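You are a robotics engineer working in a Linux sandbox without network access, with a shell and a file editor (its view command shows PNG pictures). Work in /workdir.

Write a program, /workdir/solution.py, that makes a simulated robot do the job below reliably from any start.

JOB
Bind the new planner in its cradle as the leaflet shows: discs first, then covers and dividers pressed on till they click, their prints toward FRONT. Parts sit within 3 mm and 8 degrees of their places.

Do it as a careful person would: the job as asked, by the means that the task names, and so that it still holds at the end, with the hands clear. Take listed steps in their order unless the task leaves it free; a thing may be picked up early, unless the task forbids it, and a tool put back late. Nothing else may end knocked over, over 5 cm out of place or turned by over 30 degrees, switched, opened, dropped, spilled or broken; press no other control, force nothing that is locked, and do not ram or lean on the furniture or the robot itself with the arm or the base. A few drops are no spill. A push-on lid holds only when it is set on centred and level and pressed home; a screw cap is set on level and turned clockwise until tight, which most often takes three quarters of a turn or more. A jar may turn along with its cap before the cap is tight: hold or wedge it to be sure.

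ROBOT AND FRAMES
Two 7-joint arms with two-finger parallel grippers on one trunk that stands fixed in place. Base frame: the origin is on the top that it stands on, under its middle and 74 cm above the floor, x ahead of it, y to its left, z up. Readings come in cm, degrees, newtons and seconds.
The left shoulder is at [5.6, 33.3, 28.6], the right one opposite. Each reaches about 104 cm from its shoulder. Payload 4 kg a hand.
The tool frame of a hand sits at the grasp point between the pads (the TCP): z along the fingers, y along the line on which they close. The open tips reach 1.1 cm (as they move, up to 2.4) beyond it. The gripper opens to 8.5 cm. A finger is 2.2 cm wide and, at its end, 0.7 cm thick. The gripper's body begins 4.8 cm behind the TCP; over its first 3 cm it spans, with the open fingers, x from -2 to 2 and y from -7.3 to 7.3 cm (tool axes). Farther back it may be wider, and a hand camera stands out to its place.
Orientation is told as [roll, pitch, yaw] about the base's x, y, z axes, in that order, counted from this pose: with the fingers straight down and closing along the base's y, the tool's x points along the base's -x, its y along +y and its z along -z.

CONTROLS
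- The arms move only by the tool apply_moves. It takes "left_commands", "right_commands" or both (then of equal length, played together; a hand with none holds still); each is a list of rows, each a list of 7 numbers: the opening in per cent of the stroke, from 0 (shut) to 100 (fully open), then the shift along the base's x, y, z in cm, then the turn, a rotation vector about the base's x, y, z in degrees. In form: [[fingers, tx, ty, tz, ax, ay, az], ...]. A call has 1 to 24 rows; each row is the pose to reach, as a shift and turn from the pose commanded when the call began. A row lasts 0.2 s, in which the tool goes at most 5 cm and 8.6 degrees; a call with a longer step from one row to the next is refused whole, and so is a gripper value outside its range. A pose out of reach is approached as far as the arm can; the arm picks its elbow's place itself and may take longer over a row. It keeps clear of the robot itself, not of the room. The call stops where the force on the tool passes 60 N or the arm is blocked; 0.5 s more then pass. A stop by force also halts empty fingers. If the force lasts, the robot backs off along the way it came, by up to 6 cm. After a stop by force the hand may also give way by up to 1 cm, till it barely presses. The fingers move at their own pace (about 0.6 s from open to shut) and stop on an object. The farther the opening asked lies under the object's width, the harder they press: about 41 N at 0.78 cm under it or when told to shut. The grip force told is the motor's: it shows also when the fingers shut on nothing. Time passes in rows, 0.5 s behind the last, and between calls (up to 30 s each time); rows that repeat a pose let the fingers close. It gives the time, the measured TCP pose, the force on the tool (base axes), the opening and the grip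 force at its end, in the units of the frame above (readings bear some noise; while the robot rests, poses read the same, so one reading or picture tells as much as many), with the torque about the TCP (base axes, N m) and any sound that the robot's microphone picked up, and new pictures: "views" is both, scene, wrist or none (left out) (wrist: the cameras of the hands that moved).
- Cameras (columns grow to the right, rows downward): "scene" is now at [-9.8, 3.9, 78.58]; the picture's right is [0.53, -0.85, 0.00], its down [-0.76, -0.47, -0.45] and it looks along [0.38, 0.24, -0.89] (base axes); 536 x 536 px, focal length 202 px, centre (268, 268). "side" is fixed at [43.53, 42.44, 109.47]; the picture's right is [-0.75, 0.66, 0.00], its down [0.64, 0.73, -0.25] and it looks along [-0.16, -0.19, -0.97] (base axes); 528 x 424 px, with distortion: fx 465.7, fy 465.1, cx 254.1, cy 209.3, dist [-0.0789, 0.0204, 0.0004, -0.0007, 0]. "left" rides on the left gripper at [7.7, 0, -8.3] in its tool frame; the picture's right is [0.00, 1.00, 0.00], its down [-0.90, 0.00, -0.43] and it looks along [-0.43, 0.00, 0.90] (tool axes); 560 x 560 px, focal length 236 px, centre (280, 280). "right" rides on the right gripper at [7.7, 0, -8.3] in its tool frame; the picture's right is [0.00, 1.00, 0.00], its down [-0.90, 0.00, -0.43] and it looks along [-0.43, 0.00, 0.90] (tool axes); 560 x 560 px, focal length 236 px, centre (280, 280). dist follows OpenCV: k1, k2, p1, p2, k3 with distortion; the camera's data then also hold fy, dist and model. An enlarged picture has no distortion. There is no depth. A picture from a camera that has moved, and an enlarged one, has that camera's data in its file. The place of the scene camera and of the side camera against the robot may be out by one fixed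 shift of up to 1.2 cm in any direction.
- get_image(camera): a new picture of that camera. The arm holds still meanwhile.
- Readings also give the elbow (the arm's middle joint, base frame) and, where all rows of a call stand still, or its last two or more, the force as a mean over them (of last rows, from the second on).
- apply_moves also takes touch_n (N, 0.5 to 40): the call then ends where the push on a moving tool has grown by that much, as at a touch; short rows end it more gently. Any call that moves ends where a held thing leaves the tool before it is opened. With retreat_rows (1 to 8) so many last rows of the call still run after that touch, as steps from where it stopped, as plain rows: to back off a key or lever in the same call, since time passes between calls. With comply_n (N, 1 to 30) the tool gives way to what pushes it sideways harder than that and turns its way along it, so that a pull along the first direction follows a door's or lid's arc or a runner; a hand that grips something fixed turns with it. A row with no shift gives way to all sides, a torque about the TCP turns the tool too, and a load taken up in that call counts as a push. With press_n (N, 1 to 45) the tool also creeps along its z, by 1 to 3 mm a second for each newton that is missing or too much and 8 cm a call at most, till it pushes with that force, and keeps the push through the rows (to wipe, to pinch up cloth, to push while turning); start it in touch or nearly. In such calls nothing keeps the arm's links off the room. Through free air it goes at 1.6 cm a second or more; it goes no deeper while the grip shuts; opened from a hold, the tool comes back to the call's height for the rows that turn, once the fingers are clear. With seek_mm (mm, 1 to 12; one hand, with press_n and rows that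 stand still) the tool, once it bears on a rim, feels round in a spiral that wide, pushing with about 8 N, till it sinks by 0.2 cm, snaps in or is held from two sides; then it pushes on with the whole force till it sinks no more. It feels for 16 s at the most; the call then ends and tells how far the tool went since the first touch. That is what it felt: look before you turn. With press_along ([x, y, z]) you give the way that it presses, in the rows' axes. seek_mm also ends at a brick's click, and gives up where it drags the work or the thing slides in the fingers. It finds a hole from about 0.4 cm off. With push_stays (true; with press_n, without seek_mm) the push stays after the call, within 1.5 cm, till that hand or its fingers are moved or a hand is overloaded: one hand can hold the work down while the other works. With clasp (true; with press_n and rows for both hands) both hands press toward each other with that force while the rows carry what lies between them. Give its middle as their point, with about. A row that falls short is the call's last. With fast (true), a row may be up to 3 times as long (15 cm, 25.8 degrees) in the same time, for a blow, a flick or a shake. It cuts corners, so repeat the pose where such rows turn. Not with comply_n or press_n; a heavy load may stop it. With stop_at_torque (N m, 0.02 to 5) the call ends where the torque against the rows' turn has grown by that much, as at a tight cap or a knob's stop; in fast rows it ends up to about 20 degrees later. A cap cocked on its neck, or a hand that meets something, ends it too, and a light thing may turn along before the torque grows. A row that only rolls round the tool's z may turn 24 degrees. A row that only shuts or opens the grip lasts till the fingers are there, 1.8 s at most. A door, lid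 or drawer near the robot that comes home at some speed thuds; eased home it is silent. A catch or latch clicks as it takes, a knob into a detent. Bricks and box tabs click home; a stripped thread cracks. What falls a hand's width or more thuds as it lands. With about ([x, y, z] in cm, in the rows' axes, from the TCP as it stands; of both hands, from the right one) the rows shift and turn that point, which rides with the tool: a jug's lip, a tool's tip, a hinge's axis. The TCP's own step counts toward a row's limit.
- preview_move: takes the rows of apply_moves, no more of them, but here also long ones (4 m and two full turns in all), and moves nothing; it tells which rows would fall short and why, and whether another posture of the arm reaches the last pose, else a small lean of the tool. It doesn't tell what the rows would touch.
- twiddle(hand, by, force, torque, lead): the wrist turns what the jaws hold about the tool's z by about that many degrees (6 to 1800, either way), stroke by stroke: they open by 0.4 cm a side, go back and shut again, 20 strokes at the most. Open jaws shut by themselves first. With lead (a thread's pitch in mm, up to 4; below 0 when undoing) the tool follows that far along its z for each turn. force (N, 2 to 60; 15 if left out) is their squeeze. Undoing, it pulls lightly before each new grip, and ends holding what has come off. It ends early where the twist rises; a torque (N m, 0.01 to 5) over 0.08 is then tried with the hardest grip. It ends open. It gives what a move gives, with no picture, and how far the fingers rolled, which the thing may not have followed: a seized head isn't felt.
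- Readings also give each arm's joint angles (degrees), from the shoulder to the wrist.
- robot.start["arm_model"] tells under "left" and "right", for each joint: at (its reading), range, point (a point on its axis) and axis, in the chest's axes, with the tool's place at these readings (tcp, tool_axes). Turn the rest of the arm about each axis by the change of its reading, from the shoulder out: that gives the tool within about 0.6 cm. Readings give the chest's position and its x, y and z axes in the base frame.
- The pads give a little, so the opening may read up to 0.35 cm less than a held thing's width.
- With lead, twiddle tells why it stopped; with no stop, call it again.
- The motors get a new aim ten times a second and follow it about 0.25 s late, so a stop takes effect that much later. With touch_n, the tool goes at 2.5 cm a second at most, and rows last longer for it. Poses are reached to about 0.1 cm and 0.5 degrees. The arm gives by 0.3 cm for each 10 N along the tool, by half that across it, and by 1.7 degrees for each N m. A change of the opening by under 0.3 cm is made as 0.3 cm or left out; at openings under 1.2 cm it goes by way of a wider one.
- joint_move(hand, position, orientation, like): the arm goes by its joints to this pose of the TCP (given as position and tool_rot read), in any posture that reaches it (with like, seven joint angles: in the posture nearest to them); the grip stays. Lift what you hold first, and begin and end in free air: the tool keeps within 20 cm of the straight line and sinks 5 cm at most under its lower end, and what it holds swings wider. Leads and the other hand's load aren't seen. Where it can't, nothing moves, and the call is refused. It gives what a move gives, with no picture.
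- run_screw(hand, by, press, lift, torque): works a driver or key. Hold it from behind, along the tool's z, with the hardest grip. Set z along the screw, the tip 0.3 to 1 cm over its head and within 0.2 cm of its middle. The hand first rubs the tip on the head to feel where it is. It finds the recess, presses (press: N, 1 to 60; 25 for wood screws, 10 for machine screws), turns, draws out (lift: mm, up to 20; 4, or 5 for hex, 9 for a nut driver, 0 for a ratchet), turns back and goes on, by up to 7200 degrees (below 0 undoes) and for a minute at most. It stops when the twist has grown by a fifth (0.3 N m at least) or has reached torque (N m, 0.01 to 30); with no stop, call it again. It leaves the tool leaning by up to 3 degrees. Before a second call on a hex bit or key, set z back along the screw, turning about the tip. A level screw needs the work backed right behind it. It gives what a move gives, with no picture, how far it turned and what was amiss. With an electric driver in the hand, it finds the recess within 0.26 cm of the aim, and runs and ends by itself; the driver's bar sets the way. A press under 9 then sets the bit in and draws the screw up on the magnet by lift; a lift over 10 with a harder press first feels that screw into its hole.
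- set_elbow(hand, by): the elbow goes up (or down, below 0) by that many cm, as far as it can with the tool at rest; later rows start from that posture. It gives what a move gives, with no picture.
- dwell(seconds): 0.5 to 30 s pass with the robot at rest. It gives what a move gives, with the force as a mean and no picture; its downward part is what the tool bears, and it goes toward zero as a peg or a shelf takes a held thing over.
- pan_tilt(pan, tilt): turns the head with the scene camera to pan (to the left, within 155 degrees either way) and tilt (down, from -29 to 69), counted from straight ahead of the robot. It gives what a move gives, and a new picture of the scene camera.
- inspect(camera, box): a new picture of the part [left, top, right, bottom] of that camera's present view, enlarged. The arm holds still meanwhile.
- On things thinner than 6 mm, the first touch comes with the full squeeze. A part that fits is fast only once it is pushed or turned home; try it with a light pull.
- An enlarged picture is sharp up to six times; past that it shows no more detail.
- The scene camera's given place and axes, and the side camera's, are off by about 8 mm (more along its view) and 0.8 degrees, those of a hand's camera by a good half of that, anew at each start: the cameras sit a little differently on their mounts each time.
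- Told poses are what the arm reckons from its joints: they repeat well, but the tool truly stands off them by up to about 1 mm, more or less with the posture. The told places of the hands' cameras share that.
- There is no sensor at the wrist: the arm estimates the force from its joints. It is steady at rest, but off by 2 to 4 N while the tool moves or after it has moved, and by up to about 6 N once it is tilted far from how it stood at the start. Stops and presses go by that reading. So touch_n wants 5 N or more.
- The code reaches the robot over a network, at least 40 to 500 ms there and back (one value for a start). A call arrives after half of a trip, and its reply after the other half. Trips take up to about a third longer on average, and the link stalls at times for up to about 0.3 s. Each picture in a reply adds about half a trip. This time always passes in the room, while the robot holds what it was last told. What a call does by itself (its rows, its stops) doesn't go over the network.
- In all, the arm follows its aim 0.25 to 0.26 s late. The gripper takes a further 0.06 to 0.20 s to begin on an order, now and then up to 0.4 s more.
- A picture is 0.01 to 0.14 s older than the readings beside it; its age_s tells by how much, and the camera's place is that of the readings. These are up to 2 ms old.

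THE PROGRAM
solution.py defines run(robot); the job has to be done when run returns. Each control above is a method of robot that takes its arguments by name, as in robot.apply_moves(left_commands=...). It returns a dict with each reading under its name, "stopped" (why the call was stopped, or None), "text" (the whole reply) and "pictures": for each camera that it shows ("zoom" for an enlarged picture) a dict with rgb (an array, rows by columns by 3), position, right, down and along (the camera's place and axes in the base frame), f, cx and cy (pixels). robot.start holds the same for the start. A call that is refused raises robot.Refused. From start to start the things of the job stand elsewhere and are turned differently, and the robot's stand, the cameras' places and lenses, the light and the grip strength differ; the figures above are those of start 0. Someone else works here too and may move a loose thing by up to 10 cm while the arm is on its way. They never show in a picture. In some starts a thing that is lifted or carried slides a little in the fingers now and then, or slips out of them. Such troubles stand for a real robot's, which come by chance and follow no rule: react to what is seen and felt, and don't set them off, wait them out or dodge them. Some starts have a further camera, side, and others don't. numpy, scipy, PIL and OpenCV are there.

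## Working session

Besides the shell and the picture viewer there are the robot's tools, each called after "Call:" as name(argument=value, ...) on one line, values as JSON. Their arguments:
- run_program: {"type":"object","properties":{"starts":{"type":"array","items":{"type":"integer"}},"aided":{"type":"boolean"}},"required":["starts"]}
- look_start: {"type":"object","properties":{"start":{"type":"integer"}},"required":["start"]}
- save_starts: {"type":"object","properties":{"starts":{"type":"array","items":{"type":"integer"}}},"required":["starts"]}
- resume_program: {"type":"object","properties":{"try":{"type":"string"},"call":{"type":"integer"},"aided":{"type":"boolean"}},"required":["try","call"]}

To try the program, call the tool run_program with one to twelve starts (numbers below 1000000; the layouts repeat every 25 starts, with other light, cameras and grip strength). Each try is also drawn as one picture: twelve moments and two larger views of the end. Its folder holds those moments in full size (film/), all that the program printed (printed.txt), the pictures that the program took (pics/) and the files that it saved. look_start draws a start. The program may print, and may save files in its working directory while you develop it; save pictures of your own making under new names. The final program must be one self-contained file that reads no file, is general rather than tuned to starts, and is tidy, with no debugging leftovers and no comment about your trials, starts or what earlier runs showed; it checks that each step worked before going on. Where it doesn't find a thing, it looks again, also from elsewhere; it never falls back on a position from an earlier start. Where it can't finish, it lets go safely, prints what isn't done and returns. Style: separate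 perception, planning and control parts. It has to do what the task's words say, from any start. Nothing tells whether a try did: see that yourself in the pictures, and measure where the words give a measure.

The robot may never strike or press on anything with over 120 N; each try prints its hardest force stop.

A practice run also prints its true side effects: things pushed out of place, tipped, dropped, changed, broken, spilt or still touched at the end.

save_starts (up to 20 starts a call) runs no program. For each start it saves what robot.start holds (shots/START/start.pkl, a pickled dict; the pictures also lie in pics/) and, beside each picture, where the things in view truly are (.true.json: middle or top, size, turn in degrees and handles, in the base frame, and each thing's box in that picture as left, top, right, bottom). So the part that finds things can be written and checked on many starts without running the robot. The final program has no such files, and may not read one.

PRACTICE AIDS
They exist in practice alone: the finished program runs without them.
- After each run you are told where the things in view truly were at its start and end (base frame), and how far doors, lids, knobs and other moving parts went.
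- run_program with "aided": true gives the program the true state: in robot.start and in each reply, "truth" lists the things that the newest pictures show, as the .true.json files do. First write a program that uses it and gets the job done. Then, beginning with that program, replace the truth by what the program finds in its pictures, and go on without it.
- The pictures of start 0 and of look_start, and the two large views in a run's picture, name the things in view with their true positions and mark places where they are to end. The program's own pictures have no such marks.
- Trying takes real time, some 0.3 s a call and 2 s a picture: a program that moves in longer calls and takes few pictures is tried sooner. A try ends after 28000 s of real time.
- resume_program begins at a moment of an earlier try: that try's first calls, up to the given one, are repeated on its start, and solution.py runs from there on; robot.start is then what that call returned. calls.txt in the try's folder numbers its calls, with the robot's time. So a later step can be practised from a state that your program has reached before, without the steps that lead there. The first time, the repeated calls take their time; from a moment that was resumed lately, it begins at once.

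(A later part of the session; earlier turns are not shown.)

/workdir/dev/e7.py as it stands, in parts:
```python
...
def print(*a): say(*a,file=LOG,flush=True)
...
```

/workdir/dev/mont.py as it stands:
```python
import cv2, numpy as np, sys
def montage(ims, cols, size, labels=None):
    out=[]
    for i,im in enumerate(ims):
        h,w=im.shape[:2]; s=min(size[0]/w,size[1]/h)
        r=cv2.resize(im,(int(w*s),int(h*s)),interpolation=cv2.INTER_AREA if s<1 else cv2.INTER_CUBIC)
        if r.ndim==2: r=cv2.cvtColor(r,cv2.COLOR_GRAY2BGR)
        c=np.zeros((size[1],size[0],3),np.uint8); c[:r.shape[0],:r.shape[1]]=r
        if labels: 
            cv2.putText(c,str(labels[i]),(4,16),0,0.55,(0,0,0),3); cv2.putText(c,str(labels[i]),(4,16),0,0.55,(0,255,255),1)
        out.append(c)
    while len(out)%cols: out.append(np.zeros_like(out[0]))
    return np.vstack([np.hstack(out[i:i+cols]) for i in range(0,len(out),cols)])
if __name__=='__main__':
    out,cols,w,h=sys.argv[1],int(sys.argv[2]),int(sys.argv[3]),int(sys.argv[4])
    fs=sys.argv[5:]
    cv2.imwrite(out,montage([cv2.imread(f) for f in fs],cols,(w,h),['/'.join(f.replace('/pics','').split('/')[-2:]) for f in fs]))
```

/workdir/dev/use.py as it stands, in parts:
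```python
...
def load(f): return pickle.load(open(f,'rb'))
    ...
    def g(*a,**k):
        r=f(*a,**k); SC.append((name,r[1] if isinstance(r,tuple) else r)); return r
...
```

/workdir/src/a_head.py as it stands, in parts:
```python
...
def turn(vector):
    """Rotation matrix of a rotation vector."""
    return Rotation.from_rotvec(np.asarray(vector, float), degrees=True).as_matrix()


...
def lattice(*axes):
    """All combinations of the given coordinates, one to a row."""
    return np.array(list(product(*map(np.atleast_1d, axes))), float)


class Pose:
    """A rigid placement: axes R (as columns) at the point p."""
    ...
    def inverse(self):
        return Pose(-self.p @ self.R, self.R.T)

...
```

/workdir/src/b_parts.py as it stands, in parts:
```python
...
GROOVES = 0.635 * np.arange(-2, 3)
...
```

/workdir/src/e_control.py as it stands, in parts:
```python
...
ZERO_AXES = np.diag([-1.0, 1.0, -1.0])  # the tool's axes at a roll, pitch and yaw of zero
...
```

```bash
cd /workdir; ls runs/015_start1 | grep -v pkl; cat > dev/s.py <<'E'
import sys,re,glob,pickle,numpy as np
for d in sorted(sum([glob.glob(f'/workdir/runs/{a}_*' if '_' not in a else f'/workdir/runs/{a}') for a in sys.argv[1:]],[]),key=lambda s:(s.split('/')[-1][:3],int(re.findall(r'start(\d+)',s)[0]))):
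    L=open(d+'/log.txt').read().split('\n'); n=0; ev=[]; sc={}; stops={}
    for l in L:
        m=re.match(r'(\d+) (\w+)',l)
        if m: n=int(m[1]); who=m[2]
        if '!!' in l: ev.append(f'{n}:'+l[5:].split('[')[0].strip()[:60]+'@'+l.split("'")[-4])
        if 'REFUSED' in l or 'Error' in l: ev.append(l[:90])
        if 'thud' in l: ev.append(f'{n}:thud')
        if 'STOP' in l: stops[who]=stops.get(who,0)+1
        m=re.match(r'  \* (spot|fit_fixture|refit|register|calibrate|fit_sheet) (?:\(?<.*?>\)?|True) (\d\.\d+)',l)
        if m: sc.setdefault(m[1],[]).append(float(m[2]))
    print(d.split('/')[-1],n,'calls',L[-2].split()[-1],'s | stops',stops,'| min',' '.join(f'{k[:7]} {min(v)}' for k,v in sc.items()))
    for e in ev: print('     ',e)
E
python3 dev/s.py 015; sed -n '/^1[0-9][0-9] take_sheet/,$p' runs/015_start1/log.txt | cut -c1-190 | head -62
```

```text
calls.txt
film
film.png
log.txt
pics
printed.txt
solution.py
015_start1 263 calls 384.0 s | stops {'press_sheet': 5} | min spot 0.18 registe 0.84 calibra 0.94 fit_fix 0.73 refit 0.8 fit_she 0.77
121 take_sheet  r 178.1 [42.62, -11.42, 26.52] [0.0, -54.8, 145.1] F [2.6, -0.3, 1.8] gap 8.53 q [  6  45  -1  72 -34 106 -39]
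122 guesses J l 181.2 [29.95, 33.01, 40.0] [0.3, -0.1, -179.9] F [-1.2, -1.3, -0.6] gap 1.27 q [ -1 -10   0  98   0  92   1]
123 guesses  l 182.7 [29.95, 32.98, 39.97] [-0.1, 0.0, -179.9] F [-1.7, -0.2, -0.4] gap 8.53 q [ -1 -10  -1  98   0  92   0]
124 get_image left guesses 
  * spot <[22.5  63.43  0.  ] [ 0.  0. 28.]> 0.56 
125 go  l 186.0 [29.65, 67.21, 36.08] [0.0, -10.1, -152.2] F [-0.3, -1.2, -1.0] gap 8.53 q [-33  22  31  72  -5  97  35]
126 inspect left measure 
  * fit_fixture <[21.82 63.41  0.  ] [ 0.    0.   30.76]> 0.95 
  * read_berths {'plain cover': 4.2, 'December divider': -4.2, 'November divider': 8.4, 'October divider': -8.4, 'floral cover': 0.0}  
  * sheet_grasp <[ 0.   -5.49 13.33] [-120.95 -120.95  -12.71]>  
127 take_sheet  l 189.9 [28.14, 61.03, 18.04] [0.1, 12.3, -59.4] F [-0.2, -0.7, -0.9] gap 3.44 q [ -1  18  51 119  -4  45 -68]
128 inspect left check 
  * refit <[21.82 63.38  0.  ] [ 0.    0.   30.84]> 0.95 ('cover rack', 34, array([-0.02, -0.02, -0.04, -0.  ,  0.  ,  0.08]))
129 take  l 192.1 [28.11, 60.86, 14.16] [-0.3, 11.9, -59.4] F [-0.8, 0.1, -1.2] gap 3.44 q [ -6  23  47 122  -9  38 -64]
130 take  l 193.5 [28.13, 60.87, 14.16] [0.1, 11.6, -59.3] F [-1.0, -0.2, -0.3] gap 0.25 q [ -6  23  47 122  -9  38 -64]
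131 take_sheet  l 197.2 [23.18, 27.5, 29.67] [-0.1, 12.1, -89.8] F [-0.3, 0.5, -0.2] gap 0.25 q [  36  -12    1  120   10   79 -128]
132 take_sheet  l 199.7 [16.72, 27.45, 23.04] [-0.1, 12.1, -89.8] F [0.5, -0.2, -1.1] gap 0.25 q [  40  -15   -5  135    8   69 -139]
133 inspect left check 
  * refit <[18.06 32.82  0.  ] [0.   0.   0.09]> 0.88 ('cradle', 46, array([-0.05, -0.03, -0.02, -0.  , -0.02, -0.14]))
134 watch_sheet  r 202.5 [38.54, 18.39, 23.47] [-0.4, -55.1, 145.6] F [2.8, -0.5, 1.7] gap 8.53 q [ 32  57  -5  52 -47  93 -64]
135 inspect right watch_sheet 
  * register True 0.89 
  * fit_sheet <[16.71 32.88  9.74] [0.45 0.13 0.37]> 0.96 REL <[-1.35  0.06  9.74] [0.45 0.13 0.27]> MOVED <[0.   0.   0.02] [ 0.35 -0.    0.  ]>
  * name_sheet plain cover  ([-0.35  0.19] 0.04)
136 settle  l 203.8 [16.73, 27.43, 20.91] [0.3, 11.6, -90.3] F [-0.7, -0.6, 0.6] gap 0.25 q [  40  -13   -6  139    8   63 -139]
137 settle  l 204.5 [16.74, 27.54, 20.9] [-0.3, 11.6, -89.8] F [-0.9, 0.6, -0.3] gap 0.25 q [  40  -13   -5  139    8   63 -139]
138 settle  l 205.3 [16.76, 27.54, 21.0] [0.3, 11.5, -90.3] F [-0.4, 0.7, -0.8] gap 0.25 q [  40  -14   -6  139    8   63 -139]
139 settle  l 206.0 [16.72, 27.43, 20.86] [-0.2, 12.0, -90.4] F [-1.6, -0.5, -2.5] gap 0.25 q [  40  -13   -6  139    8   63 -139]
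140 settle  l 206.8 [16.74, 27.54, 20.95] [0.3, 11.9, -89.7] F [-0.3, 0.3, -0.5] gap 0.25 q [  40  -13   -6  139    8   63 -140]
141 insert_sheet  l 208.3 [16.77, 27.48, 19.54] [0.0, 11.4, -89.9] F [0.0, 0.3, 0.2] gap 0.25 q [  39  -12   -6  141    8   59 -140]
142 inspect right watch_sheet 
  * register True 0.89 
  * fit_sheet <[16.78 32.73  6.16] [-0.35  0.03  0.24]> 0.95 REL <[-1.27 -0.09  6.16] [-0.35  0.03  0.15]> MOVED <[ 0.   -0.02 -0.03] [-0.1 -0.  -0. ]>
  * name_sheet plain cover  ([-0.35  0.19] 0.03)
143 insert_sheet  l 210.0 [16.77, 27.47, 19.54] [-0.1, 11.4, -89.9] F [-1.0, 0.0, 0.9] gap 1.67 q [  39  -11   -6  141    8   59 -140]
144 press_sheet  l 211.0 [18.82, 27.49, 22.05] [-0.2, 11.3, -89.9] F [-1.1, -0.1, 0.5] gap 1.67 q [  38  -12   -3  136    9   64 -135]
145 inspect right watch_sheet 
  * register True 0.86 
  * fit_sheet <[16.79 32.74  4.43] [-0.16 -0.    0.09]> 0.97 REL <[-1.27 -0.08  4.43] [-0.16  0.   -0.  ]> MOVED <[ 0.   -0.08  0.1 ] [-0.16  0.   -0.  ]>
  * name_sheet plain cover  ([-0.32  0.18] 0.04)
146 press_sheet  l 212.8 [17.03, 33.35, 21.14] [-9.3, 14.5, -92.5] F [-0.7, -0.4, -0.4] gap 0.0 q [  27  -10    2  138   11   67 -120]
147 press_sheet  l 215.2 [17.17, 33.44, 19.62] [-9.2, 14.7, -92.6] F [-0.4, 0.8, 2.1] gap 0.0 q [  27   -8    1  140   11   63 -120] STOP row 9 (left hand): the force on the tool changed  he
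148 press_sheet  l 215.9 [17.11, 33.44, 21.08] [-9.0, 15.2, -92.6] F [-1.2, -0.4, 0.1] gap 0.0 q [  27  -10    1  138   11   67 -120]
149 inspect right watch_sheet 
  * register True 0.87 
  * fit_sheet <[16.79 32.78  4.32] [-0.16 -0.    0.09]> 0.98 REL <[-1.27 -0.04  4.32] [-0.16  0.   -0.  ]> MOVED <[ 0.   -0.04 -0.01] [-0.16  0.   -0.  ]>
  * name_sheet plain cover  ([-0.31  0.17] 0.03)
150 press_sheet  l 217.2 [21.16, 33.39, 27.69] [-9.3, 14.6, -92.1] F [0.8, -1.1, 0.5] gap 0.0 q [  25  -10    4  124   11   80 -114]
151 take_sheet  r 219.9 [42.44, -11.38, 26.44] [0.0, -55.0, 145.1] F [1.7, 0.6, 1.0] gap 8.53 q [  6  45  -2  72 -34 106 -39]
152 go J l 227.6 [28.71, 67.44, 36.04] [-0.3, -10.0, -148.9] F [0.8, -0.2, -0.7] gap 0.0 q [-52  20   3  72   3  96  24]
153 inspect left measure 
  * fit_fixture <[21.86 63.4   0.  ] [ 0.    0.   30.76]> 0.93 
  * sheet_grasp <[ 0.    6.   13.68] [124.19 124.19  -6.51]>  
154 take_sheet  l 230.7 [15.08, 66.57, 18.39] [0.3, -6.1, -59.8] F [0.6, 1.2, 0.3] gap 3.41 q [-62  18  21 112 -12  57 -30]
155 inspect left check 
  * refit <[21.82 63.44  0.  ] [ 0.    0.   30.81]> 0.8 ('cover rack', 47, array([-0.01,  0.05, -0.  ,  0.  ,  0.  ,  0.04]))
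156 take  l 233.0 [15.09, 66.52, 14.53] [0.0, -6.0, -59.3] F [-1.0, 0.1, 0.8] gap 3.41 q [-63  21  20 115 -14  50 -28]
157 take  l 234.3 [15.09, 66.52, 14.54] [0.0, -6.0, -59.3] F [-0.9, 0.1, 0.6] gap 0.25 q [-63  21  20 115 -14  50 -28]
158 take_sheet  l 237.3 [22.96, 38.85, 29.97] [0.1, -5.9, -89.9] F [-0.8, 0.4, 0.1] gap 0.25 q [-38 -15  -7 121  -7  78 -57]
159 take_sheet  l 238.9 [17.42, 38.91, 23.42] [0.0, -6.0, -89.9] F [-0.1, 0.1, 1.0] gap 0.25 q [-40 -19  -1 136  -5  67 -48]
160 inspect left check 
  * refit <[18.14 32.95  0.  ] [0.   0.   0.26]> 0.87 ('cradle', 54, array([ 0.09,  0.12, -0.03, -0.  , -0.01,  0.17]))
```

View /workdir/runs/015_start1/film.png

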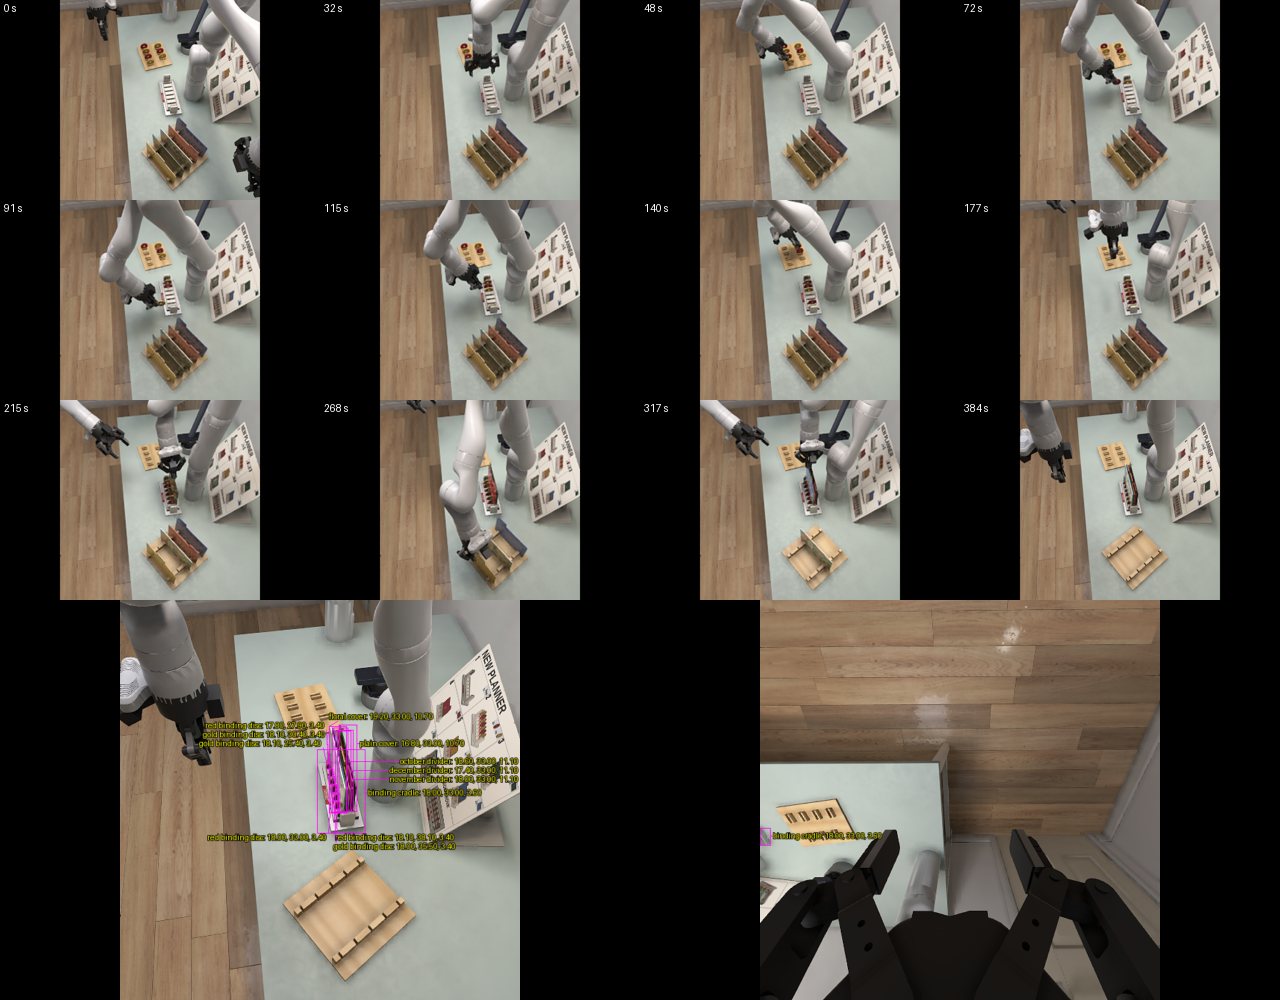

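Call:
run_program(starts=[0,2,6,7,8,10], aided=true)

```text
start 0: the program ran to its end; ended at 492 s after 284 calls; force stops 0; side effects: none; picture: runs/016_start0/film.png
truly, at the start (base frame, cm): binding cradle middle [18.0, 23.0, 3.6], turned 90.0 degrees; gold binding disc middle [25.3, -1.1, 3.0], turned -178.0 degrees; red binding disc middle [25.8, -14.6, 3.0], turned -178.0 degrees; gold binding disc middle [17.4, -3.6, 3.0], turned -178.0 degrees; red binding disc middle [17.5, -8.1, 3.0], turned -178.0 degrees; gold binding disc middle [25.6, -10.1, 3.0], turned -178.0 degrees; red binding disc middle [25.4, -5.6, 3.0], turned -178.0 degrees; gold binding disc middle [17.7, -12.6, 3.0], turned -178.0 degrees; plain cover middle [25.3, 52.7, 7.2], turned 73.0 degrees; december divider middle [17.3, 55.1, 7.4], turned 73.0 degrees; november divider middle [29.0, 51.6, 7.3], turned 73.0 degrees; october divider middle [12.9, 56.4, 7.4], turned 73.0 degrees; floral cover middle [21.3, 53.9, 7.2], turned 73.0 degrees; disc board middle [21.4, -8.0, 1.0], turned 92.0 degrees; cover rack middle [21.1, 54.0, 1.7], turned 73.0 degrees
truly, at the end (base frame, cm): binding cradle middle [20.1, 17.5, 3.6], turned 84.0 degrees; gold binding disc middle [19.3, 9.8, 3.4], turned -6.0 degrees; red binding disc middle [20.2, 17.4, 3.4], turned 174.0 degrees; gold binding disc middle [19.7, 14.9, 3.4], turned 174.0 degrees; red binding disc middle [20.7, 22.5, 3.4], turned 174.0 degrees; gold binding disc middle [21.0, 25.0, 3.4], turned -6.0 degrees; red binding disc middle [19.5, 12.4, 3.4], turned -6.0 degrees; gold binding disc middle [20.3, 20.0, 3.4], turned 174.0 degrees; plain cover middle [18.9, 17.6, 10.7], turned 84.0 degrees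; december divider middle [19.5, 17.5, 11.1], turned 84.0 degrees; november divider middle [20.1, 17.5, 11.1], turned 84.0 degrees; october divider middle [13.1, 56.9, 7.4], turned 73.0 degrees; floral cover middle [21.3, 53.9, 7.2], turned 73.0 degrees
Stopped, since the October divider couldn't be taken. Not done: October divider, floral cover.

start 2: the program ran to its end; ended at 473 s after 259 calls; force stops 0; side effects: none; picture: runs/016_start2/film.png
truly, at the start (base frame, cm): binding cradle middle [18.0, -27.0, 3.6], turned 90.0 degrees; gold binding disc middle [26.1, -51.3, 3.0], turned 180.0 degrees; red binding disc middle [26.1, -64.8, 3.0], turned 180.0 degrees; gold binding disc middle [18.1, -53.5, 3.0], turned 180.0 degrees; red binding disc middle [18.1, -58.0, 3.0], turned 180.0 degrees; gold binding disc middle [26.1, -60.3, 3.0], turned 180.0 degrees; red binding disc middle [26.1, -55.8, 3.0], turned 180.0 degrees; gold binding disc middle [18.1, -62.5, 3.0], turned 180.0 degrees; plain cover middle [26.0, 3.8, 7.2], turned 81.0 degrees; december divider middle [17.7, 5.1, 7.4], turned 81.0 degrees; november divider middle [29.8, 3.1, 7.3], turned 81.0 degrees; october divider middle [13.2, 5.9, 7.4], turned 81.0 degrees; floral cover middle [21.9, 4.4, 7.2], turned 81.0 degrees; disc board middle [22.0, -58.0, 1.0], turned 90.0 degrees
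truly, at the end (base frame, cm): binding cradle middle [18.0, -27.0, 3.6], turned 90.0 degrees; gold binding disc middle [18.0, -34.6, 3.4], turned 0.0 degrees; red binding disc middle [18.1, -27.0, 3.4], turned -180.0 degrees; gold binding disc middle [17.9, -29.6, 3.4], turned -179.0 degrees; red binding disc middle [18.1, -21.9, 3.4], turned 179.0 degrees; gold binding disc middle [18.0, -19.4, 3.4], turned 0.0 degrees; red binding disc middle [18.2, -32.1, 3.4], turned 180.0 degrees; gold binding disc middle [17.9, -24.4, 3.4], turned -180.0 degrees; plain cover middle [16.8, -27.0, 10.7], turned 90.0 degrees; december divider middle [17.4, -27.0, 11.1], turned 90.0 degrees; november divider middle [18.0, -27.0, 11.1], turned 90.0 degrees; october divider middle [18.6, -27.0, 11.1], turned 90.0 degrees; floral cover middle [19.2, -27.0, 10.7], turned 90.0 degrees

start 6: the program ran to its end; ended at 429 s after 309 calls; force stops 0; side effects: none; picture: runs/016_start6/film.png
truly, at the start (base frame, cm): binding cradle middle [18.0, -32.0, 3.6], turned 90.0 degrees; gold binding disc middle [26.3, -56.9, 3.0], turned 179.0 degrees; red binding disc middle [26.1, -70.4, 3.0], turned 179.0 degrees; gold binding disc middle [18.3, -59.0, 3.0], turned 179.0 degrees; red binding disc middle [18.2, -63.5, 3.0], turned 179.0 degrees; gold binding disc middle [26.2, -65.9, 3.0], turned 179.0 degrees; red binding disc middle [26.2, -61.4, 3.0], turned 179.0 degrees; gold binding disc middle [18.2, -68.0, 3.0], turned 179.0 degrees; plain cover middle [26.1, 0.5, 7.2], turned 92.0 degrees; december divider middle [17.7, 0.2, 7.4], turned 92.0 degrees; november divider middle [29.9, 0.6, 7.3], turned 92.0 degrees; october divider middle [13.1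, 0.0, 7.4], turned 92.0 degrees; floral cover middle [21.9, 0.3, 7.2], turned 92.0 degrees; disc board middle [22.1, -63.6, 1.0], turned 89.0 degrees; cover rack middle [21.7, 0.3, 1.7], turned 92.0 degrees
truly, at the end (base frame, cm): binding cradle middle [18.0, -32.0, 3.6], turned 90.0 degrees; gold binding disc middle [18.1, -39.6, 3.4], turned 0.0 degrees; red binding disc middle [17.9, -32.0, 3.4], turned 180.0 degrees; gold binding disc middle [18.1, -24.4, 3.4], turned 0.0 degrees; red binding disc middle [18.0, -26.9, 3.4], turned -180.0 degrees; gold binding disc middle [18.1, -34.5, 3.4], turned -180.0 degrees; red binding disc middle [18.0, -37.1, 3.4], turned -180.0 degrees; gold binding disc middle [18.1, -29.5, 3.4], turned -180.0 degrees; plain cover middle [16.8, -32.0, 10.7], turned 90.0 degrees; december divider middle [17.4, -32.0, 11.1], turned 90.0 degrees; november divider middle [18.0, -32.0, 11.1], turned 90.0 degrees; october divider middle [18.6, -32.0, 11.1], turned 90.0 degrees; floral cover middle [19.2, -32.0, 10.7], turned 90.0 degrees

start 7: the program ran to its end; ended at 405 s after 240 calls; force stops 0; side effects: none; picture: runs/016_start7/film.png
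truly, at the start (base frame, cm): binding cradle middle [18.0, -27.0, 3.6], turned 90.0 degrees; gold binding disc middle [25.3, -49.2, 3.0], turned -169.0 degrees; red binding disc middle [27.9, -62.5, 3.0], turned -169.0 degrees; gold binding disc middle [17.9, -53.0, 3.0], turned -169.0 degrees; red binding disc middle [18.8, -57.4, 3.0], turned -169.0 degrees; gold binding disc middle [27.0, -58.1, 3.0], turned -169.0 degrees; red binding disc middle [26.2, -53.7, 3.0], turned -169.0 degrees; gold binding disc middle [19.6, -61.8, 3.0], turned -169.0 degrees; plain cover middle [25.5, -1.0, 7.2], turned 73.0 degrees; december divider middle [17.5, 1.4, 7.4], turned 73.0 degrees; november divider middle [29.2, -2.2, 7.3], turned 73.0 degrees; october divider middle [13.1, 2.7, 7.4], turned 73.0 degrees; floral cover middle [21.5, 0.2, 7.2], turned 73.0 degrees; cover rack middle [21.3, 0.2, 1.7], turned 73.0 degrees; disc board middle [22.6, -56.6, 1.0], turned 101.0 degrees
truly, at the end (base frame, cm): binding cradle middle [21.4, -28.0, 3.6], turned 92.0 degrees; gold binding disc middle [21.5, -35.6, 3.4], turned 1.0 degrees; red binding disc middle [21.5, -22.9, 3.4], turned -178.0 degrees; gold binding disc middle [21.5, -30.5, 3.4], turned -179.0 degrees; red binding disc middle [21.6, -28.0, 3.4], turned -179.0 degrees; gold binding disc middle [21.4, -20.4, 3.4], turned 1.0 degrees; red binding disc middle [21.4, -33.1, 3.4], turned 1.0 degrees; gold binding disc middle [21.3, -25.5, 3.4], turned -178.0 degrees; plain cover middle [20.2, -28.0, 10.7], turned 92.0 degrees; december divider middle [20.8, -28.0, 11.1], turned 92.0 degrees; november divider middle [21.4, -28.0, 11.1], turned 91.0 degrees; october divider middle [13.2, 3.4, 7.3], turned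 73.0 degrees; floral cover middle [21.5, 0.2, 7.2], turned 73.0 degrees
Stopped, since the October divider isn't seen over the cradle with its print toward FRONT. Not done: October divider, floral cover.

start 8: the program ran to its end; ended at 518 s after 281 calls; force stops 0; side effects: none; picture: runs/016_start8/film.png
truly, at the start (base frame, cm): binding cradle middle [18.0, 33.0, 3.6], turned 90.0 degrees; gold binding disc middle [24.9, 9.5, 3.0], turned -168.0 degrees; red binding disc middle [27.8, -3.7, 3.0], turned -168.0 degrees; gold binding disc middle [17.5, 5.6, 3.0], turned -168.0 degrees; red binding disc middle [18.5, 1.2, 3.0], turned -168.0 degrees; gold binding disc middle [26.8, 0.7, 3.0], turned -168.0 degrees; red binding disc middle [25.8, 5.1, 3.0], turned -168.0 degrees; gold binding disc middle [19.5, -3.2, 3.0], turned -168.0 degrees; plain cover middle [25.9, 58.6, 7.2], turned 70.0 degrees; december divider middle [18.1, 61.6, 7.4], turned 70.0 degrees; november divider middle [29.5, 57.3, 7.3], turned 70.0 degrees; october divider middle [13.8, 63.2, 7.4], turned 70.0 degrees; floral cover middle [22.0, 60.1, 7.2], turned 70.0 degrees; disc board middle [22.3, 2.0, 1.0], turned 102.0 degrees; cover rack middle [21.8, 60.2, 1.7], turned 70.0 degrees
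truly, at the end (base frame, cm): binding cradle middle [20.2, 29.4, 3.6], turned 84.0 degrees; gold binding disc middle [19.4, 21.8, 3.4], turned -6.0 degrees; red binding disc middle [20.9, 34.4, 3.4], turned 174.0 degrees; gold binding disc middle [19.8, 26.9, 3.4], turned -6.0 degrees; red binding disc middle [20.3, 29.4, 3.4], turned 174.0 degrees; gold binding disc middle [20.9, 37.0, 3.4], turned -6.0 degrees; red binding disc middle [19.8, 24.3, 3.4], turned 174.0 degrees; gold binding disc middle [20.7, 31.9, 3.4], turned 174.0 degrees; plain cover middle [19.1, 29.5, 10.7], turned 84.0 degrees; december divider middle [19.6, 29.5, 11.1], turned 84.0 degrees; november divider middle [20.2, 29.4, 11.1], turned 84.0 degrees; october divider middle [15.0, 65.1, 7.3], turned 70.0 degrees; floral cover middle [22.0, 60.1, 7.2], turned 70.0 degrees
Stopped, since the October divider couldn't be taken. Not done: October divider, floral cover.

start 10: the program ran to its end; ended at 510 s after 293 calls; force stops 0; side effects: none; picture: runs/016_start10/film.png
truly, at the start (base frame, cm): binding cradle middle [18.0, -32.0, 3.6], turned 90.0 degrees; gold binding disc middle [24.8, -56.2, 3.0], turned -171.0 degrees; red binding disc middle [27.0, -69.5, 3.0], turned -171.0 degrees; gold binding disc middle [17.3, -59.7, 3.0], turned -171.0 degrees; red binding disc middle [18.0, -64.1, 3.0], turned -171.0 degrees; gold binding disc middle [26.3, -65.0, 3.0], turned -171.0 degrees; red binding disc middle [25.6, -60.6, 3.0], turned -171.0 degrees; gold binding disc middle [18.7, -68.5, 3.0], turned -171.0 degrees; plain cover middle [26.0, -2.0, 7.2], turned 94.0 degrees; december divider middle [17.7, -2.5, 7.4], turned 94.0 degrees; november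 divider middle [29.9, -1.8, 7.3], turned 94.0 degrees; october divider middle [13.1, -2.8, 7.4], turned 94.0 degrees; floral cover middle [21.8, -2.3, 7.2], turned 94.0 degrees; cover rack middle [21.7, -2.3, 1.7], turned 94.0 degrees; disc board middle [21.9, -63.5, 1.0], turned 99.0 degrees
truly, at the end (base frame, cm): binding cradle middle [18.0, -32.0, 3.6], turned 90.0 degrees; gold binding disc middle [18.1, -39.6, 3.4], turned 0.0 degrees; red binding disc middle [17.8, -26.9, 3.4], turned 0.0 degrees; gold binding disc middle [18.0, -34.5, 3.4], turned -180.0 degrees; red binding disc middle [18.0, -32.0, 3.4], turned 180.0 degrees; gold binding disc middle [18.0, -24.4, 3.4], turned 0.0 degrees; red binding disc middle [18.1, -37.1, 3.4], turned 180.0 degrees; gold binding disc middle [17.9, -29.4, 3.4], turned 180.0 degrees; plain cover middle [16.8, -32.0, 10.7], turned 90.0 degrees; december divider middle [17.4, -32.0, 11.1], turned 90.0 degrees; november divider middle [18.0, -32.0, 11.1], turned 90.0 degrees; october divider middle [18.6, -32.0, 11.1], turned 90.0 degrees; floral cover middle [19.2, -32.0, 10.7], turned 90.0 degrees
```

```bash
cd /workdir; python3 dev/s.py 016; du -sh runs; df -h . | tail -1
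```

```text
016_start0 284 calls 492.4 s | stops {'set_disc': 1, 'press_sheet': 3, 'insert_sheet': 1} | min spot 0.34 registe 0.83 calibra 0.93 fit_fix 0.85 refit 0.87 fit_she 0.82
      27:Mishap it slipped out of the fingers@set_disc
      225:Mishap the cradle isn't where it was@insert_sheet
      241:Mishap the cradle isn't where it was@insert_sheet
      257:Mishap the cradle isn't where it was@insert_sheet
      273:Mishap the cradle isn't where it was@insert_sheet
      279:Trouble the October divider couldn't be taken@do
016_start2 259 calls 472.4 s | stops {'press_sheet': 5} | min spot 0.53 registe 0.7 calibra 0.93 fit_fix 0.87 refit 0.84 fit_she 0.69
016_start6 309 calls 429.0 s | stops {'press_sheet': 5, 'insert_sheet': 4} | min spot 0.48 registe 0.83 calibra 0.92 fit_fix 0.85 refit 0.77 fit_she 0.63
016_start7 240 calls 404.3 s | stops {'press_sheet': 3, 'insert_sheet': 1, 'let_go': 1} | min spot 0.55 registe 0.58 calibra 0.95 fit_fix 0.9 refit 0.68 fit_she 0.84
      230:Trouble the October divider isn't seen over the cradle with @measure_grasp
016_start8 281 calls 517.6 s | stops {'set_disc': 1, 'press_sheet': 3, 'let_go': 1} | min spot 0.19 registe 0.83 calibra 0.91 fit_fix 0.87 refit 0.83 fit_she 0.87
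      69:Mishap it slipped out of the fingers@set_disc
      222:Mishap the cradle isn't where it was@insert_sheet
      238:Mishap the cradle isn't where it was@insert_sheet
      254:Mishap the cradle isn't where it was@insert_sheet
      270:Mishap the cradle isn't where it was@insert_sheet
      276:Trouble the October divider couldn't be taken@do
016_start10 293 calls 509.8 s | stops {'set_disc': 1, 'press_sheet': 5, 'insert_sheet': 2} | min spot 0.47 registe 0.85 calibra 0.93 fit_fix 0.87 refit 0.74 fit_she 0.73
      83:Mishap it slipped out of the fingers@set_disc
1.5G	runs
/dev/vda        252G  3.0G   79G   4% /
```

```bash
cd /workdir; cat > dev/tr.py <<'E'
import sys,glob,pickle
run,name=sys.argv[1:3]; prev=None
for f in sorted(glob.glob(f'/workdir/runs/{run}/v*.pkl')):
    T=pickle.load(open(f,'rb'))['truth'] or []
    cur=[(t['centre'],t['yaw']) for t in T if name in t['name']]
    if cur and cur!=prev: print(f[-7:-4],cur); prev=cur
E
cat > dev/l.sh <<'E'
#!/bin/bash
awk -v a=$2 -v b=$3 '/^[0-9]+ /{n=$1} n>=a&&n<=b' /workdir/runs/$1/log.txt | sed -E 's/ +/ /g; s/\[ /[/g' | cut -c1-${4:-175}
E
chmod +x dev/l.sh; for s in 0 7 8; do python3 dev/tr.py 016_start$s cradle; done; dev/l.sh 016_start0 213 225;  dev/l.sh 016_start7 208 224; dev/l.sh 016_start8 210 222
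```

```text
001 [([18.0, 23.0, 3.6], 90.0)]
225 [([20.1, 17.5, 3.7], 84.0)]
234 [([20.1, 17.5, 3.6], 84.0)]
257 [([20.1, 17.4, 3.7], 84.0)]
266 [([20.1, 17.5, 3.6], 84.0)]
273 [([20.1, 17.4, 3.7], 84.0)]
001 [([18.0, -27.0, 3.6], 90.0)]
224 [([21.4, -28.0, 3.6], 92.0)]
001 [([18.0, 33.0, 3.6], 90.0)]
222 [([20.3, 29.4, 3.7], 84.0)]
231 [([20.2, 29.4, 3.6], 84.0)]
238 [([20.3, 29.4, 3.7], 84.0)]
247 [([20.2, 29.4, 3.6], 84.0)]
254 [([20.3, 29.4, 3.6], 84.0)]
263 [([20.2, 29.4, 3.6], 84.0)]
270 [([20.3, 29.4, 3.6], 84.0)]
213 press_sheet l 341.4 [18.21, 22.04, 21.38] [-8.7, -3.3, -89.4] F [0.4, -1.1, -0.4] gap 0.0 q [-36 -14 -50 133 -18 65 -94]
214 inspect right watch_sheet 
 * register True 0.83 
 * fit_sheet <[18.02 22.94 4.65] [-0.26 -0. 0.02]> 0.96 REL <[0. -0.06 4.65] [-0.26 -0. -0. ]> MOVED <[0. -0.06 0.1 ] [-0.26 -0. -0. ]>
 * name_sheet November divider ([0.19 0.67] 0.02)
215 press_sheet l 343.1 [22.38, 22.18, 27.99] [-9.0, -2.9, -89.5] F [2.5, -1.4, -0.1] gap 0.0 q [-37 -12 -48 119 -14 78 -96]
216 take_sheet r 346.0 [42.41, -21.14, 26.42] [0.1, -55.0, 145.0] F [1.0, 1.1, -2.3] gap 8.51 q [-4 44 -3 73 -27 110 -32]
217 go J l 354.1 [28.73, 51.66, 35.99] [0.0, -9.7, 163.6] F [-1.0, -3.2, -0.3] gap 0.0 q [-43 2 -12 95 8 89 47]
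218 inspect left measure 
 * fit_fixture <[21.2 53.98 0. ] [0. 0. -16.72]> 0.95 
 * sheet_grasp <[0. -4.63 13.63] [125.76 125.76 -3.29]> 
219 take_sheet l 357.7 [11.76, 52.0, 18.45] [0.4, -3.2, -107.1] F [1.5, -1.1, -0.2] gap 3.4 q [-63 -2 10 135 0 51 1]
220 inspect left check 
 * refit <[21.16 53.91 0. ] [0. 0. -16.78]> 0.94 ('cover rack', 23, array([-0.02, -0.08, -0.09, 0. , -0.01, -0.06]))
221 take l 360.6 [11.72, 51.91, 14.46] [-0.1, -2.9, -106.7] F [0.9, -1.8, 0.6] gap 3.4 q [-63 3 11 140 -1 40 1]
222 take l 362.2 [11.72, 51.9, 14.45] [-0.3, -3.2, -106.7] F [0.1, -2.1, 1.4] gap 0.23 q [-63 3 11 140 0 40 1]
223 take_sheet l 365.3 [22.96, 18.43, 29.86] [-0.4, -3.0, -90.1] F [-1.6, 0.7, -1.0] gap 0.23 q [-69 -43 -49 117 -33 95 -63]
224 take_sheet l 367.5 [18.57, 18.41, 23.27] [0.6, -3.3, -90.0] F [-1.0, 1.2, 0.5] gap 0.23 q [-56 -43 -48 131 -34 82 -69]
225 inspect left check 
 * refit None 0.44 ('cradle', 38, array([-0.1 , -0.05, -0. , 0. , -0. , -0.07]))
 !! Mishap the cradle isn't where it was ['bind_sheets', 'insert_sheet', 'check']
208 press_sheet r 336.5 [20.12, -25.94, 22.26] [-0.2, -3.1, -89.8] F [-3.2, 0.6, 0.3] gap 1.68 q [25 -14 -5 135 2 61 60]
209 inspect left watch_sheet 
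 * register True 0.87 
 * fit_sheet <[18.02 -27.1 4.78] [-0.1 -0. 0.06]> 0.89 REL <[0. 0.03 4.78] [-0.1 0. -0. ]> MOVED <[0. 0.03 0.23] [-0.1 0. -0. ]>
 * name_sheet November divider ([0.2 0.74] 0.02)
210 press_sheet r 338.3 [18.31, -27.96, 21.53] [-8.7, -3.1, -89.3] F [-0.5, 1.2, -0.1] gap 0.0 q [23 -10 2 135 0 64 69]
211 press_sheet r 341.0 [18.52, -28.0, 19.91] [-9.1, -3.0, -89.7] F [-2.1, 1.3, 3.1] gap 0.0 q [23 -8 2 137 0 60 70] STOP row 9 (right hand): the force on the tool changed hea
212 press_sheet r 341.9 [18.27, -28.11, 21.39] [-9.0, -2.9, -89.2] F [-1.5, -0.2, -2.4] gap 0.0 q [23 -10 2 135 0 64 70]
213 inspect left watch_sheet 
 * register True 0.86 
 * fit_sheet <[18.02 -27.06 4.65] [0.11 0. 0.06]> 0.93 REL <[0. 0.08 4.65] [0.11 -0. 0. ]> MOVED <[0. 0.08 0.1 ] [0.11 -0. 0. ]>
 * name_sheet November divider ([0.2 0.75] 0.02)
214 press_sheet r 343.7 [22.34, -28.03, 28.0] [-9.0, -3.2, -89.6] F [-2.3, 0.2, -1.1] gap 0.0 q [22 -10 4 121 1 78 72]
215 take_sheet l 346.6 [42.44, 17.09, 26.4] [-0.2, -55.2, -144.5] F [-3.2, -1.1, -1.8] gap 8.52 q [-1 44 -4 73 -29 108 -36]
216 go J r 354.4 [28.92, -2.19, 35.96] [-0.1, -10.0, 163.3] F [-1.0, -1.9, -1.4] gap 0.0 q [47 13 1 83 -9 89 -62]
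217 inspect right measure 
 * fit_fixture <[21.36 0.2 0. ] [0. 0. -16.77]> 0.95 
 * sheet_grasp <[0. -4.14 13.78] [119.27 119.27 -15.7 ]> 
218 take_sheet r 357.9 [12.11, -1.29, 18.54] [0.3, -15.1, -106.7] F [-0.4, 0.4, -0.3] gap 3.41 q [62 23 -21 106 6 68 -13]
219 inspect right check 
 * refit <[21.36 0.18 0. ] [0. 0. -16.76]> 0.94 ('cover rack', 16, array([0. , -0.03, -0.02, 0.01, -0. , 0.01]))
220 take r 360.7 [12.09, -1.28, 14.62] [-0.3, -15.0, -106.8] F [-2.8, 0.7, 1.8] gap 3.41 q [63 27 -21 109 8 61 -14]
221 take r 362.2 [12.09, -1.29, 14.62] [-0.3, -15.0, -106.8] F [-2.7, 0.3, 2.0] gap 0.24 q [63 27 -21 109 8 61 -14]
222 take_sheet r 365.6 [22.9, -31.3, 30.08] [-0.2, -14.8, -90.0] F [-4.4, 1.4, -1.1] gap 0.24 q [34 -15 3 122 14 81 56]
223 take_sheet r 367.3 [18.73, -31.15, 23.42] [0.3, -14.9, -90.0] F [-0.3, 0.5, -0.9] gap 0.24 q [35 -15 -2 136 12 69 48]
224 inspect right check 
 * refit <[18.33 -27.12 0. ] [0. 0. 1.29]> 0.68 ('cradle', 36, array([0.31, 0.01, 0. , -0. , 0. , 1.23]))
210 press_sheet l 359.6 [18.35, 32.02, 21.45] [-9.3, -3.1, -89.8] F [-0.6, 0.3, 0.4] gap 0.0 q [-31 -12 -23 136 -7 66 -77]
211 inspect right watch_sheet 
 * register True 0.84 
 * fit_sheet <[17.93 33.02 4.67] [-0.15 0. -0.09]> 0.89 REL <[0. -0.01 4.67] [-0.15 0. -0. ]> MOVED <[0. -0.01 0.12] [-0.15 0. -0. ]>
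 * name_sheet November divider ([0.18 0.67] 0.02)
212 press_sheet l 361.6 [22.37, 32.01, 28.02] [-8.8, -2.7, -89.7] F [-0.2, -0.7, 0.3] gap 0.0 q [-31 -12 -23 122 -6 78 -80]
213 take_sheet r 363.7 [42.34, -11.42, 26.59] [-0.5, -55.2, 145.2] F [1.6, -1.3, -1.0] gap 8.51 q [5 45 -3 73 -34 106 -39]
214 go J l 371.7 [29.26, 57.33, 35.99] [0.3, -9.9, 159.5] F [-0.2, -0.7, 0.1] gap 0.0 q [-39 7 0 90 8 88 59]
215 inspect left measure 
 * fit_fixture <[21.82 60.16 0. ] [0. 0. -20.56]> 0.95 
 * sheet_grasp <[0. -5.87 13.63] [-125.76 -125.76 -3.29]> 
216 take_sheet l 375.4 [11.86, 57.52, 18.42] [-0.2, 2.9, -110.4] F [0.2, 1.6, 0.9] gap 3.39 q [-57 0 21 133 0 44 8]
217 inspect left check 
 * refit <[21.77 60.1 0. ] [0. 0. -20.51]> 0.97 ('cover rack', 26, array([-0.02, -0.07, -0.05, -0. , -0. , 0.05]))
218 take l 378.3 [11.9, 57.59, 14.47] [-0.3, 2.9, -110.6] F [0.0, -0.7, 0.5] gap 3.39 q [-58 6 21 137 -4 34 13]
219 take l 379.9 [11.91, 57.58, 14.48] [-0.2, 3.0, -110.6] F [0.2, -0.7, 0.5] gap 0.24 q [-58 6 21 137 -4 34 13]
220 take_sheet l 383.1 [22.85, 27.01, 29.91] [-0.8, 3.1, -89.8] F [-1.7, 1.4, 0.9] gap 0.24 q [-61 -32 -44 120 -19 84 -67]
221 take_sheet l 384.9 [18.71, 27.2, 23.35] [0.6, 2.9, -90.0] F [-1.2, -0.4, -0.7] gap 0.24 q [-55 -37 -41 135 -21 74 -64]
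222 inspect left check 
 * refit None 0.36 ('cradle', 59, array([0.06, -0.13, 0.01, -0. , 0. , -0.14]))
 !! Mishap the cradle isn't where it was ['bind_sheets', 'insert_sheet', 'check']
```

```bash
cd /workdir; cat > /tmp/a.py <<'E'
exec(open('/workdir/dev/use.py').read())
# corner x errors (against the nominal grooves) just before and after each insertion
for run in sorted(glob.glob('runs/01[56]_*')):
    L=open(run+'/log.txt').read().split('\n'); print(run); k=-1; prev=None
    for l in L:
        m=re.match(r'  \* sheet_grasp <\[(.*?)\] \[(.*?)\]>',l)
        if m: g=Pose(np.fromstring(m[1],sep=' '),turn(np.fromstring(m[2],sep=' '))); k+=1
        m=re.match(r"  \* refit <\[(.*?)\] \[(.*?)\]> (\S+) \('cradle",l)
        if m: C=Pose(np.fromstring(m[1],sep=' '),turn(np.fromstring(m[2],sep=' '))); sh=m[3]
        m=re.match(r'(\d+) (\w+) J? ([lr]) [\d.]+ (\[.*?\]) (\[.*?\]) F (\[.*?\]) gap (\S+)',l)
        if m:
            t=Pose(eval(m[4]),Rotation.from_euler('xyz',eval(m[5]),degrees=True).as_matrix()@ZERO_AXES)
            if m[2]=='insert_sheet' and prev[0]=='settle' and k<5:
                c=lambda t:(C.inverse@t@g.inverse)(lattice(0,(-9,9),0))-GROOVES[k]*X
                print('  ',m[1],k,'C',C.p[:2],round(C.heading,2),sh,'before x',c(prev[1])[:,0],'y',c(prev[1])[:,1].mean().round(2),'after x',c(t)[:,0],'z',c(t)[:,2],m[6],'STOP' in l)
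            if m[2] in('settle','insert_sheet'): prev=(m[2],t)
E
python3 /tmp/a.py 2>&1 | sed -E 's/ +/ /g'
```

```text
runs/015_start1
 141 0 C [18.06 32.82] 0.09 0.88 before x [ 0.02 -0.03] y 0.19 after x [-0.03 -0.03] z [6.25 6.06] [0.0, 0.3, 0.2] False
 168 1 C [18.14 32.95] 0.26 0.87 before x [-0.03 0.03] y 0.09 after x [-0.06 -0.01] z [6.22 6.22] [-2.1, -2.2, -0.8] False
 195 2 C [18.08 32.87] 0.28 0.91 before x [0.08 0.11] y 0.01 after x [-0.04 0.01] z [6.26 6.26] [-0.3, 0.4, -1.1] False
 222 3 C [18.05 32.89] 0.18 0.93 before x [ 0.05 -0.05] y 0.32 after x [-0.01 0.04] z [6.11 6.15] [-0.9, -2.8, -0.9] False
 249 4 C [18.12 32.84] 0.2 0.91 before x [-0.03 0.01] y 0.14 after x [-0.07 -0.04] z [6.19 6.19] [0.2, 0.2, -0.4] False
runs/016_start0
 152 0 C [18.04 22.93] 0.04 0.97 before x [0.07 0.02] y 0.13 after x [-0.03 -0.05] z [6.17 6.23] [2.1, -0.6, 0.2] False
 179 1 C [18.05 23. ] 0.09 0.89 before x [-0.06 -0.13] y 0.0 after x [ 0. -0.06] z [6.26 6.14] [-0.7, -0.6, 3.1] False
 206 2 C [18.02 23. ] 0.02 0.91 before x [-0.02 -0.04] y 0.19 after x [-0.17 -0.2 ] z [6.43 6.47] [1.6, -1.1, -1.2] True
runs/016_start10
 152 0 C [ 18.08 -31.99] 0.16 0.86 before x [-0.02 0.01] y 0.2 after x [-0. 0.03] z [6.14 6.2 ] [0.5, -0.6, 1.0] False
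 179 1 C [ 18.06 -31.98] 0.11 0.85 before x [ 0.03 -0. ] y 0.14 after x [0.04 0.04] z [6.45 6.45] [0.9, 0.3, 0.4] False
 205 2 C [ 18.06 -32.02] 0.05 0.87 before x [0.06 0.02] y 0.16 after x [0.07 0.03] z [6.37 6.27] [-0.3, 0.9, 1.9] False
 232 3 C [ 18.07 -31.97] 0.0 0.91 before x [0.14 0.15] y 0.23 after x [0.13 0.13] z [7.27 7.27] [-0.4, 2.3, -1.1] True
 242 3 C [ 18.09 -32. ] -0.01 0.85 before x [0.09 0.1 ] y 0.21 after x [0.05 0.05] z [6.26 6.2 ] [-2.1, -1.0, -0.9] False
 269 4 C [ 18.05 -31.96] -0.02 0.81 before x [0.16 0.17] y 0.19 after x [0.08 0.12] z [7.25 7.31] [-0.7, 1.1, -0.9] True
 279 4 C [ 18.04 -31.96] 0.04 0.82 before x [0.06 0.09] y 0.27 after x [0.03 0.04] z [6.26 6.26] [-0.6, -0.3, 0.1] False
runs/016_start2
 141 0 C [ 18.11 -27.02] -0.01 0.91 before x [ 0.01 -0.02] y -0.06 after x [-0.08 0.02] z [6.1 6.26] [1.0, -5.2, -0.9] False
 168 1 C [ 18.08 -26.92] 0.1 0.85 before x [-0.15 -0.05] y -0.12 after x [-0.1 -0.04] z [6.18 6.27] [-0.8, -0.9, 0.8] False
 195 2 C [ 18.07 -26.94] 0.01 0.9 before x [-0.03 0.1 ] y -0.1 after x [-0.01 -0.04] z [6.15 6.11] [-0.2, -2.0, -0.6] False
 222 3 C [ 18.06 -26.92] -0.04 0.89 before x [-0.01 0.1 ] y -0.95 after x [0.05 0.01] z [6.53 5.25] [-2.4, -2.3, 0.6] False
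 245 4 C [ 18.06 -26.98] -0.08 0.85 before x [ 0.03 -0.06] y -0.02 after x [-0.05 0.02] z [6.33 6.37] [-1.7, -2.3, 1.5] False
runs/016_start6
 141 0 C [ 17.89 -32.01] 0.21 0.87 before x [0.29 0.25] y -0.06 after x [0.1 0.2] z [6.29 6.2 ] [0.3, -0.1, -0.4] False
 168 1 C [ 17.85 -32.05] 0.12 0.87 before x [0.08 0.1 ] y -0.06 after x [0.13 0.13] z [6.35 6.22] [-1.1, -1.4, -0.6] False
 191 2 C [ 17.89 -32. ] 0.09 0.86 before x [0.14 0.15] y -0.02 after x [0.18 0.18] z [6.36 6.17] [-0.6, -1.4, 0.7] False
 218 3 C [ 17.82 -31.96] 0.15 0.91 before x [0.3 0.36] y 0.21 after x [0.36 0.42] z [7.25 7.28] [0.8, -1.1, 0.2] True
 228 3 C [ 17.84 -31.96] 0.14 0.9 before x [0.27 0.32] y 0.24 after x [0.2 0.28] z [6.39 6.61] [1.6, -2.3, 3.7] False
 238 3 C [ 17.87 -31.95] 0.14 0.91 before x [0.28 0.23] y -0.51 after x [0.38 0.4 ] z [7.46 6.55] [1.6, -0.1, 0.2] True
 248 3 C [ 17.88 -31.96] 0.14 0.9 before x [0.1 0.12] y -0.54 after x [0.1 0.12] z [6.96 5.95] [0.3, -0.5, -0.7] True
 258 3 C [ 17.85 -31.92] 0.13 0.92 before x [0.33 0.51] y -0.57 after x [0.49 0.52] z [7.44 6.43] [1.0, -0.4, -0.9] True
 268 3 C [ 17.86 -31.98] 0.14 0.91 before x [0.16 0.25] y -0.46 after x [0.02 0.1 ] z [6.62 5.49] [0.9, -0.3, 0.5] False
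 295 4 C [ 17.85 -31.99] 0.01 0.8 before x [0.04 0.11] y 0.14 after x [0.07 0.13] z [6.36 6.3 ] [1.0, -0.3, -0.5] False
runs/016_start7
 141 0 C [ 18.06 -27.13] 0.06 0.86 before x [0.06 0.02] y 0.08 after x [ 0.03 -0.01] z [6.17 6.14] [-2.2, 0.1, 1.8] False
 168 1 C [ 18.05 -27.05] 0.18 0.85 before x [0.29 0.16] y 0.02 after x [0.3 0.2] z [7.15 7.09] [-1.9, 0.8, 0.2] True
 178 1 C [ 18.06 -27.01] 0.19 0.82 before x [-0.09 -0.03] y 0.09 after x [ 0.06 -0. ] z [6.25 6.16] [-0.9, -0.1, 1.2] False
 205 2 C [ 18.02 -27.13] 0.06 0.87 before x [-0.16 -0.07] y 0.06 after x [0.05 0.01] z [6.23 6.16] [-1.4, 1.3, 1.2] False
runs/016_start8
 149 0 C [17.97 32.97] -0.15 0.92 before x [0.09 0.08] y 0.02 after x [0.06 0.06] z [6.17 6.23] [-1.3, 0.2, 1.0] False
 176 1 C [17.93 33.03] -0.09 0.87 before x [0.14 0.05] y -0.76 after x [0.03 0.04] z [7.25 6.09] [-0.2, -0.8, 0.4] False
 203 2 C [17.93 33.02] -0.09 0.86 before x [0.04 0.08] y -0.1 after x [-0.01 0.03] z [6.12 6.24] [-0.4, -1.6, 0.0] False
```

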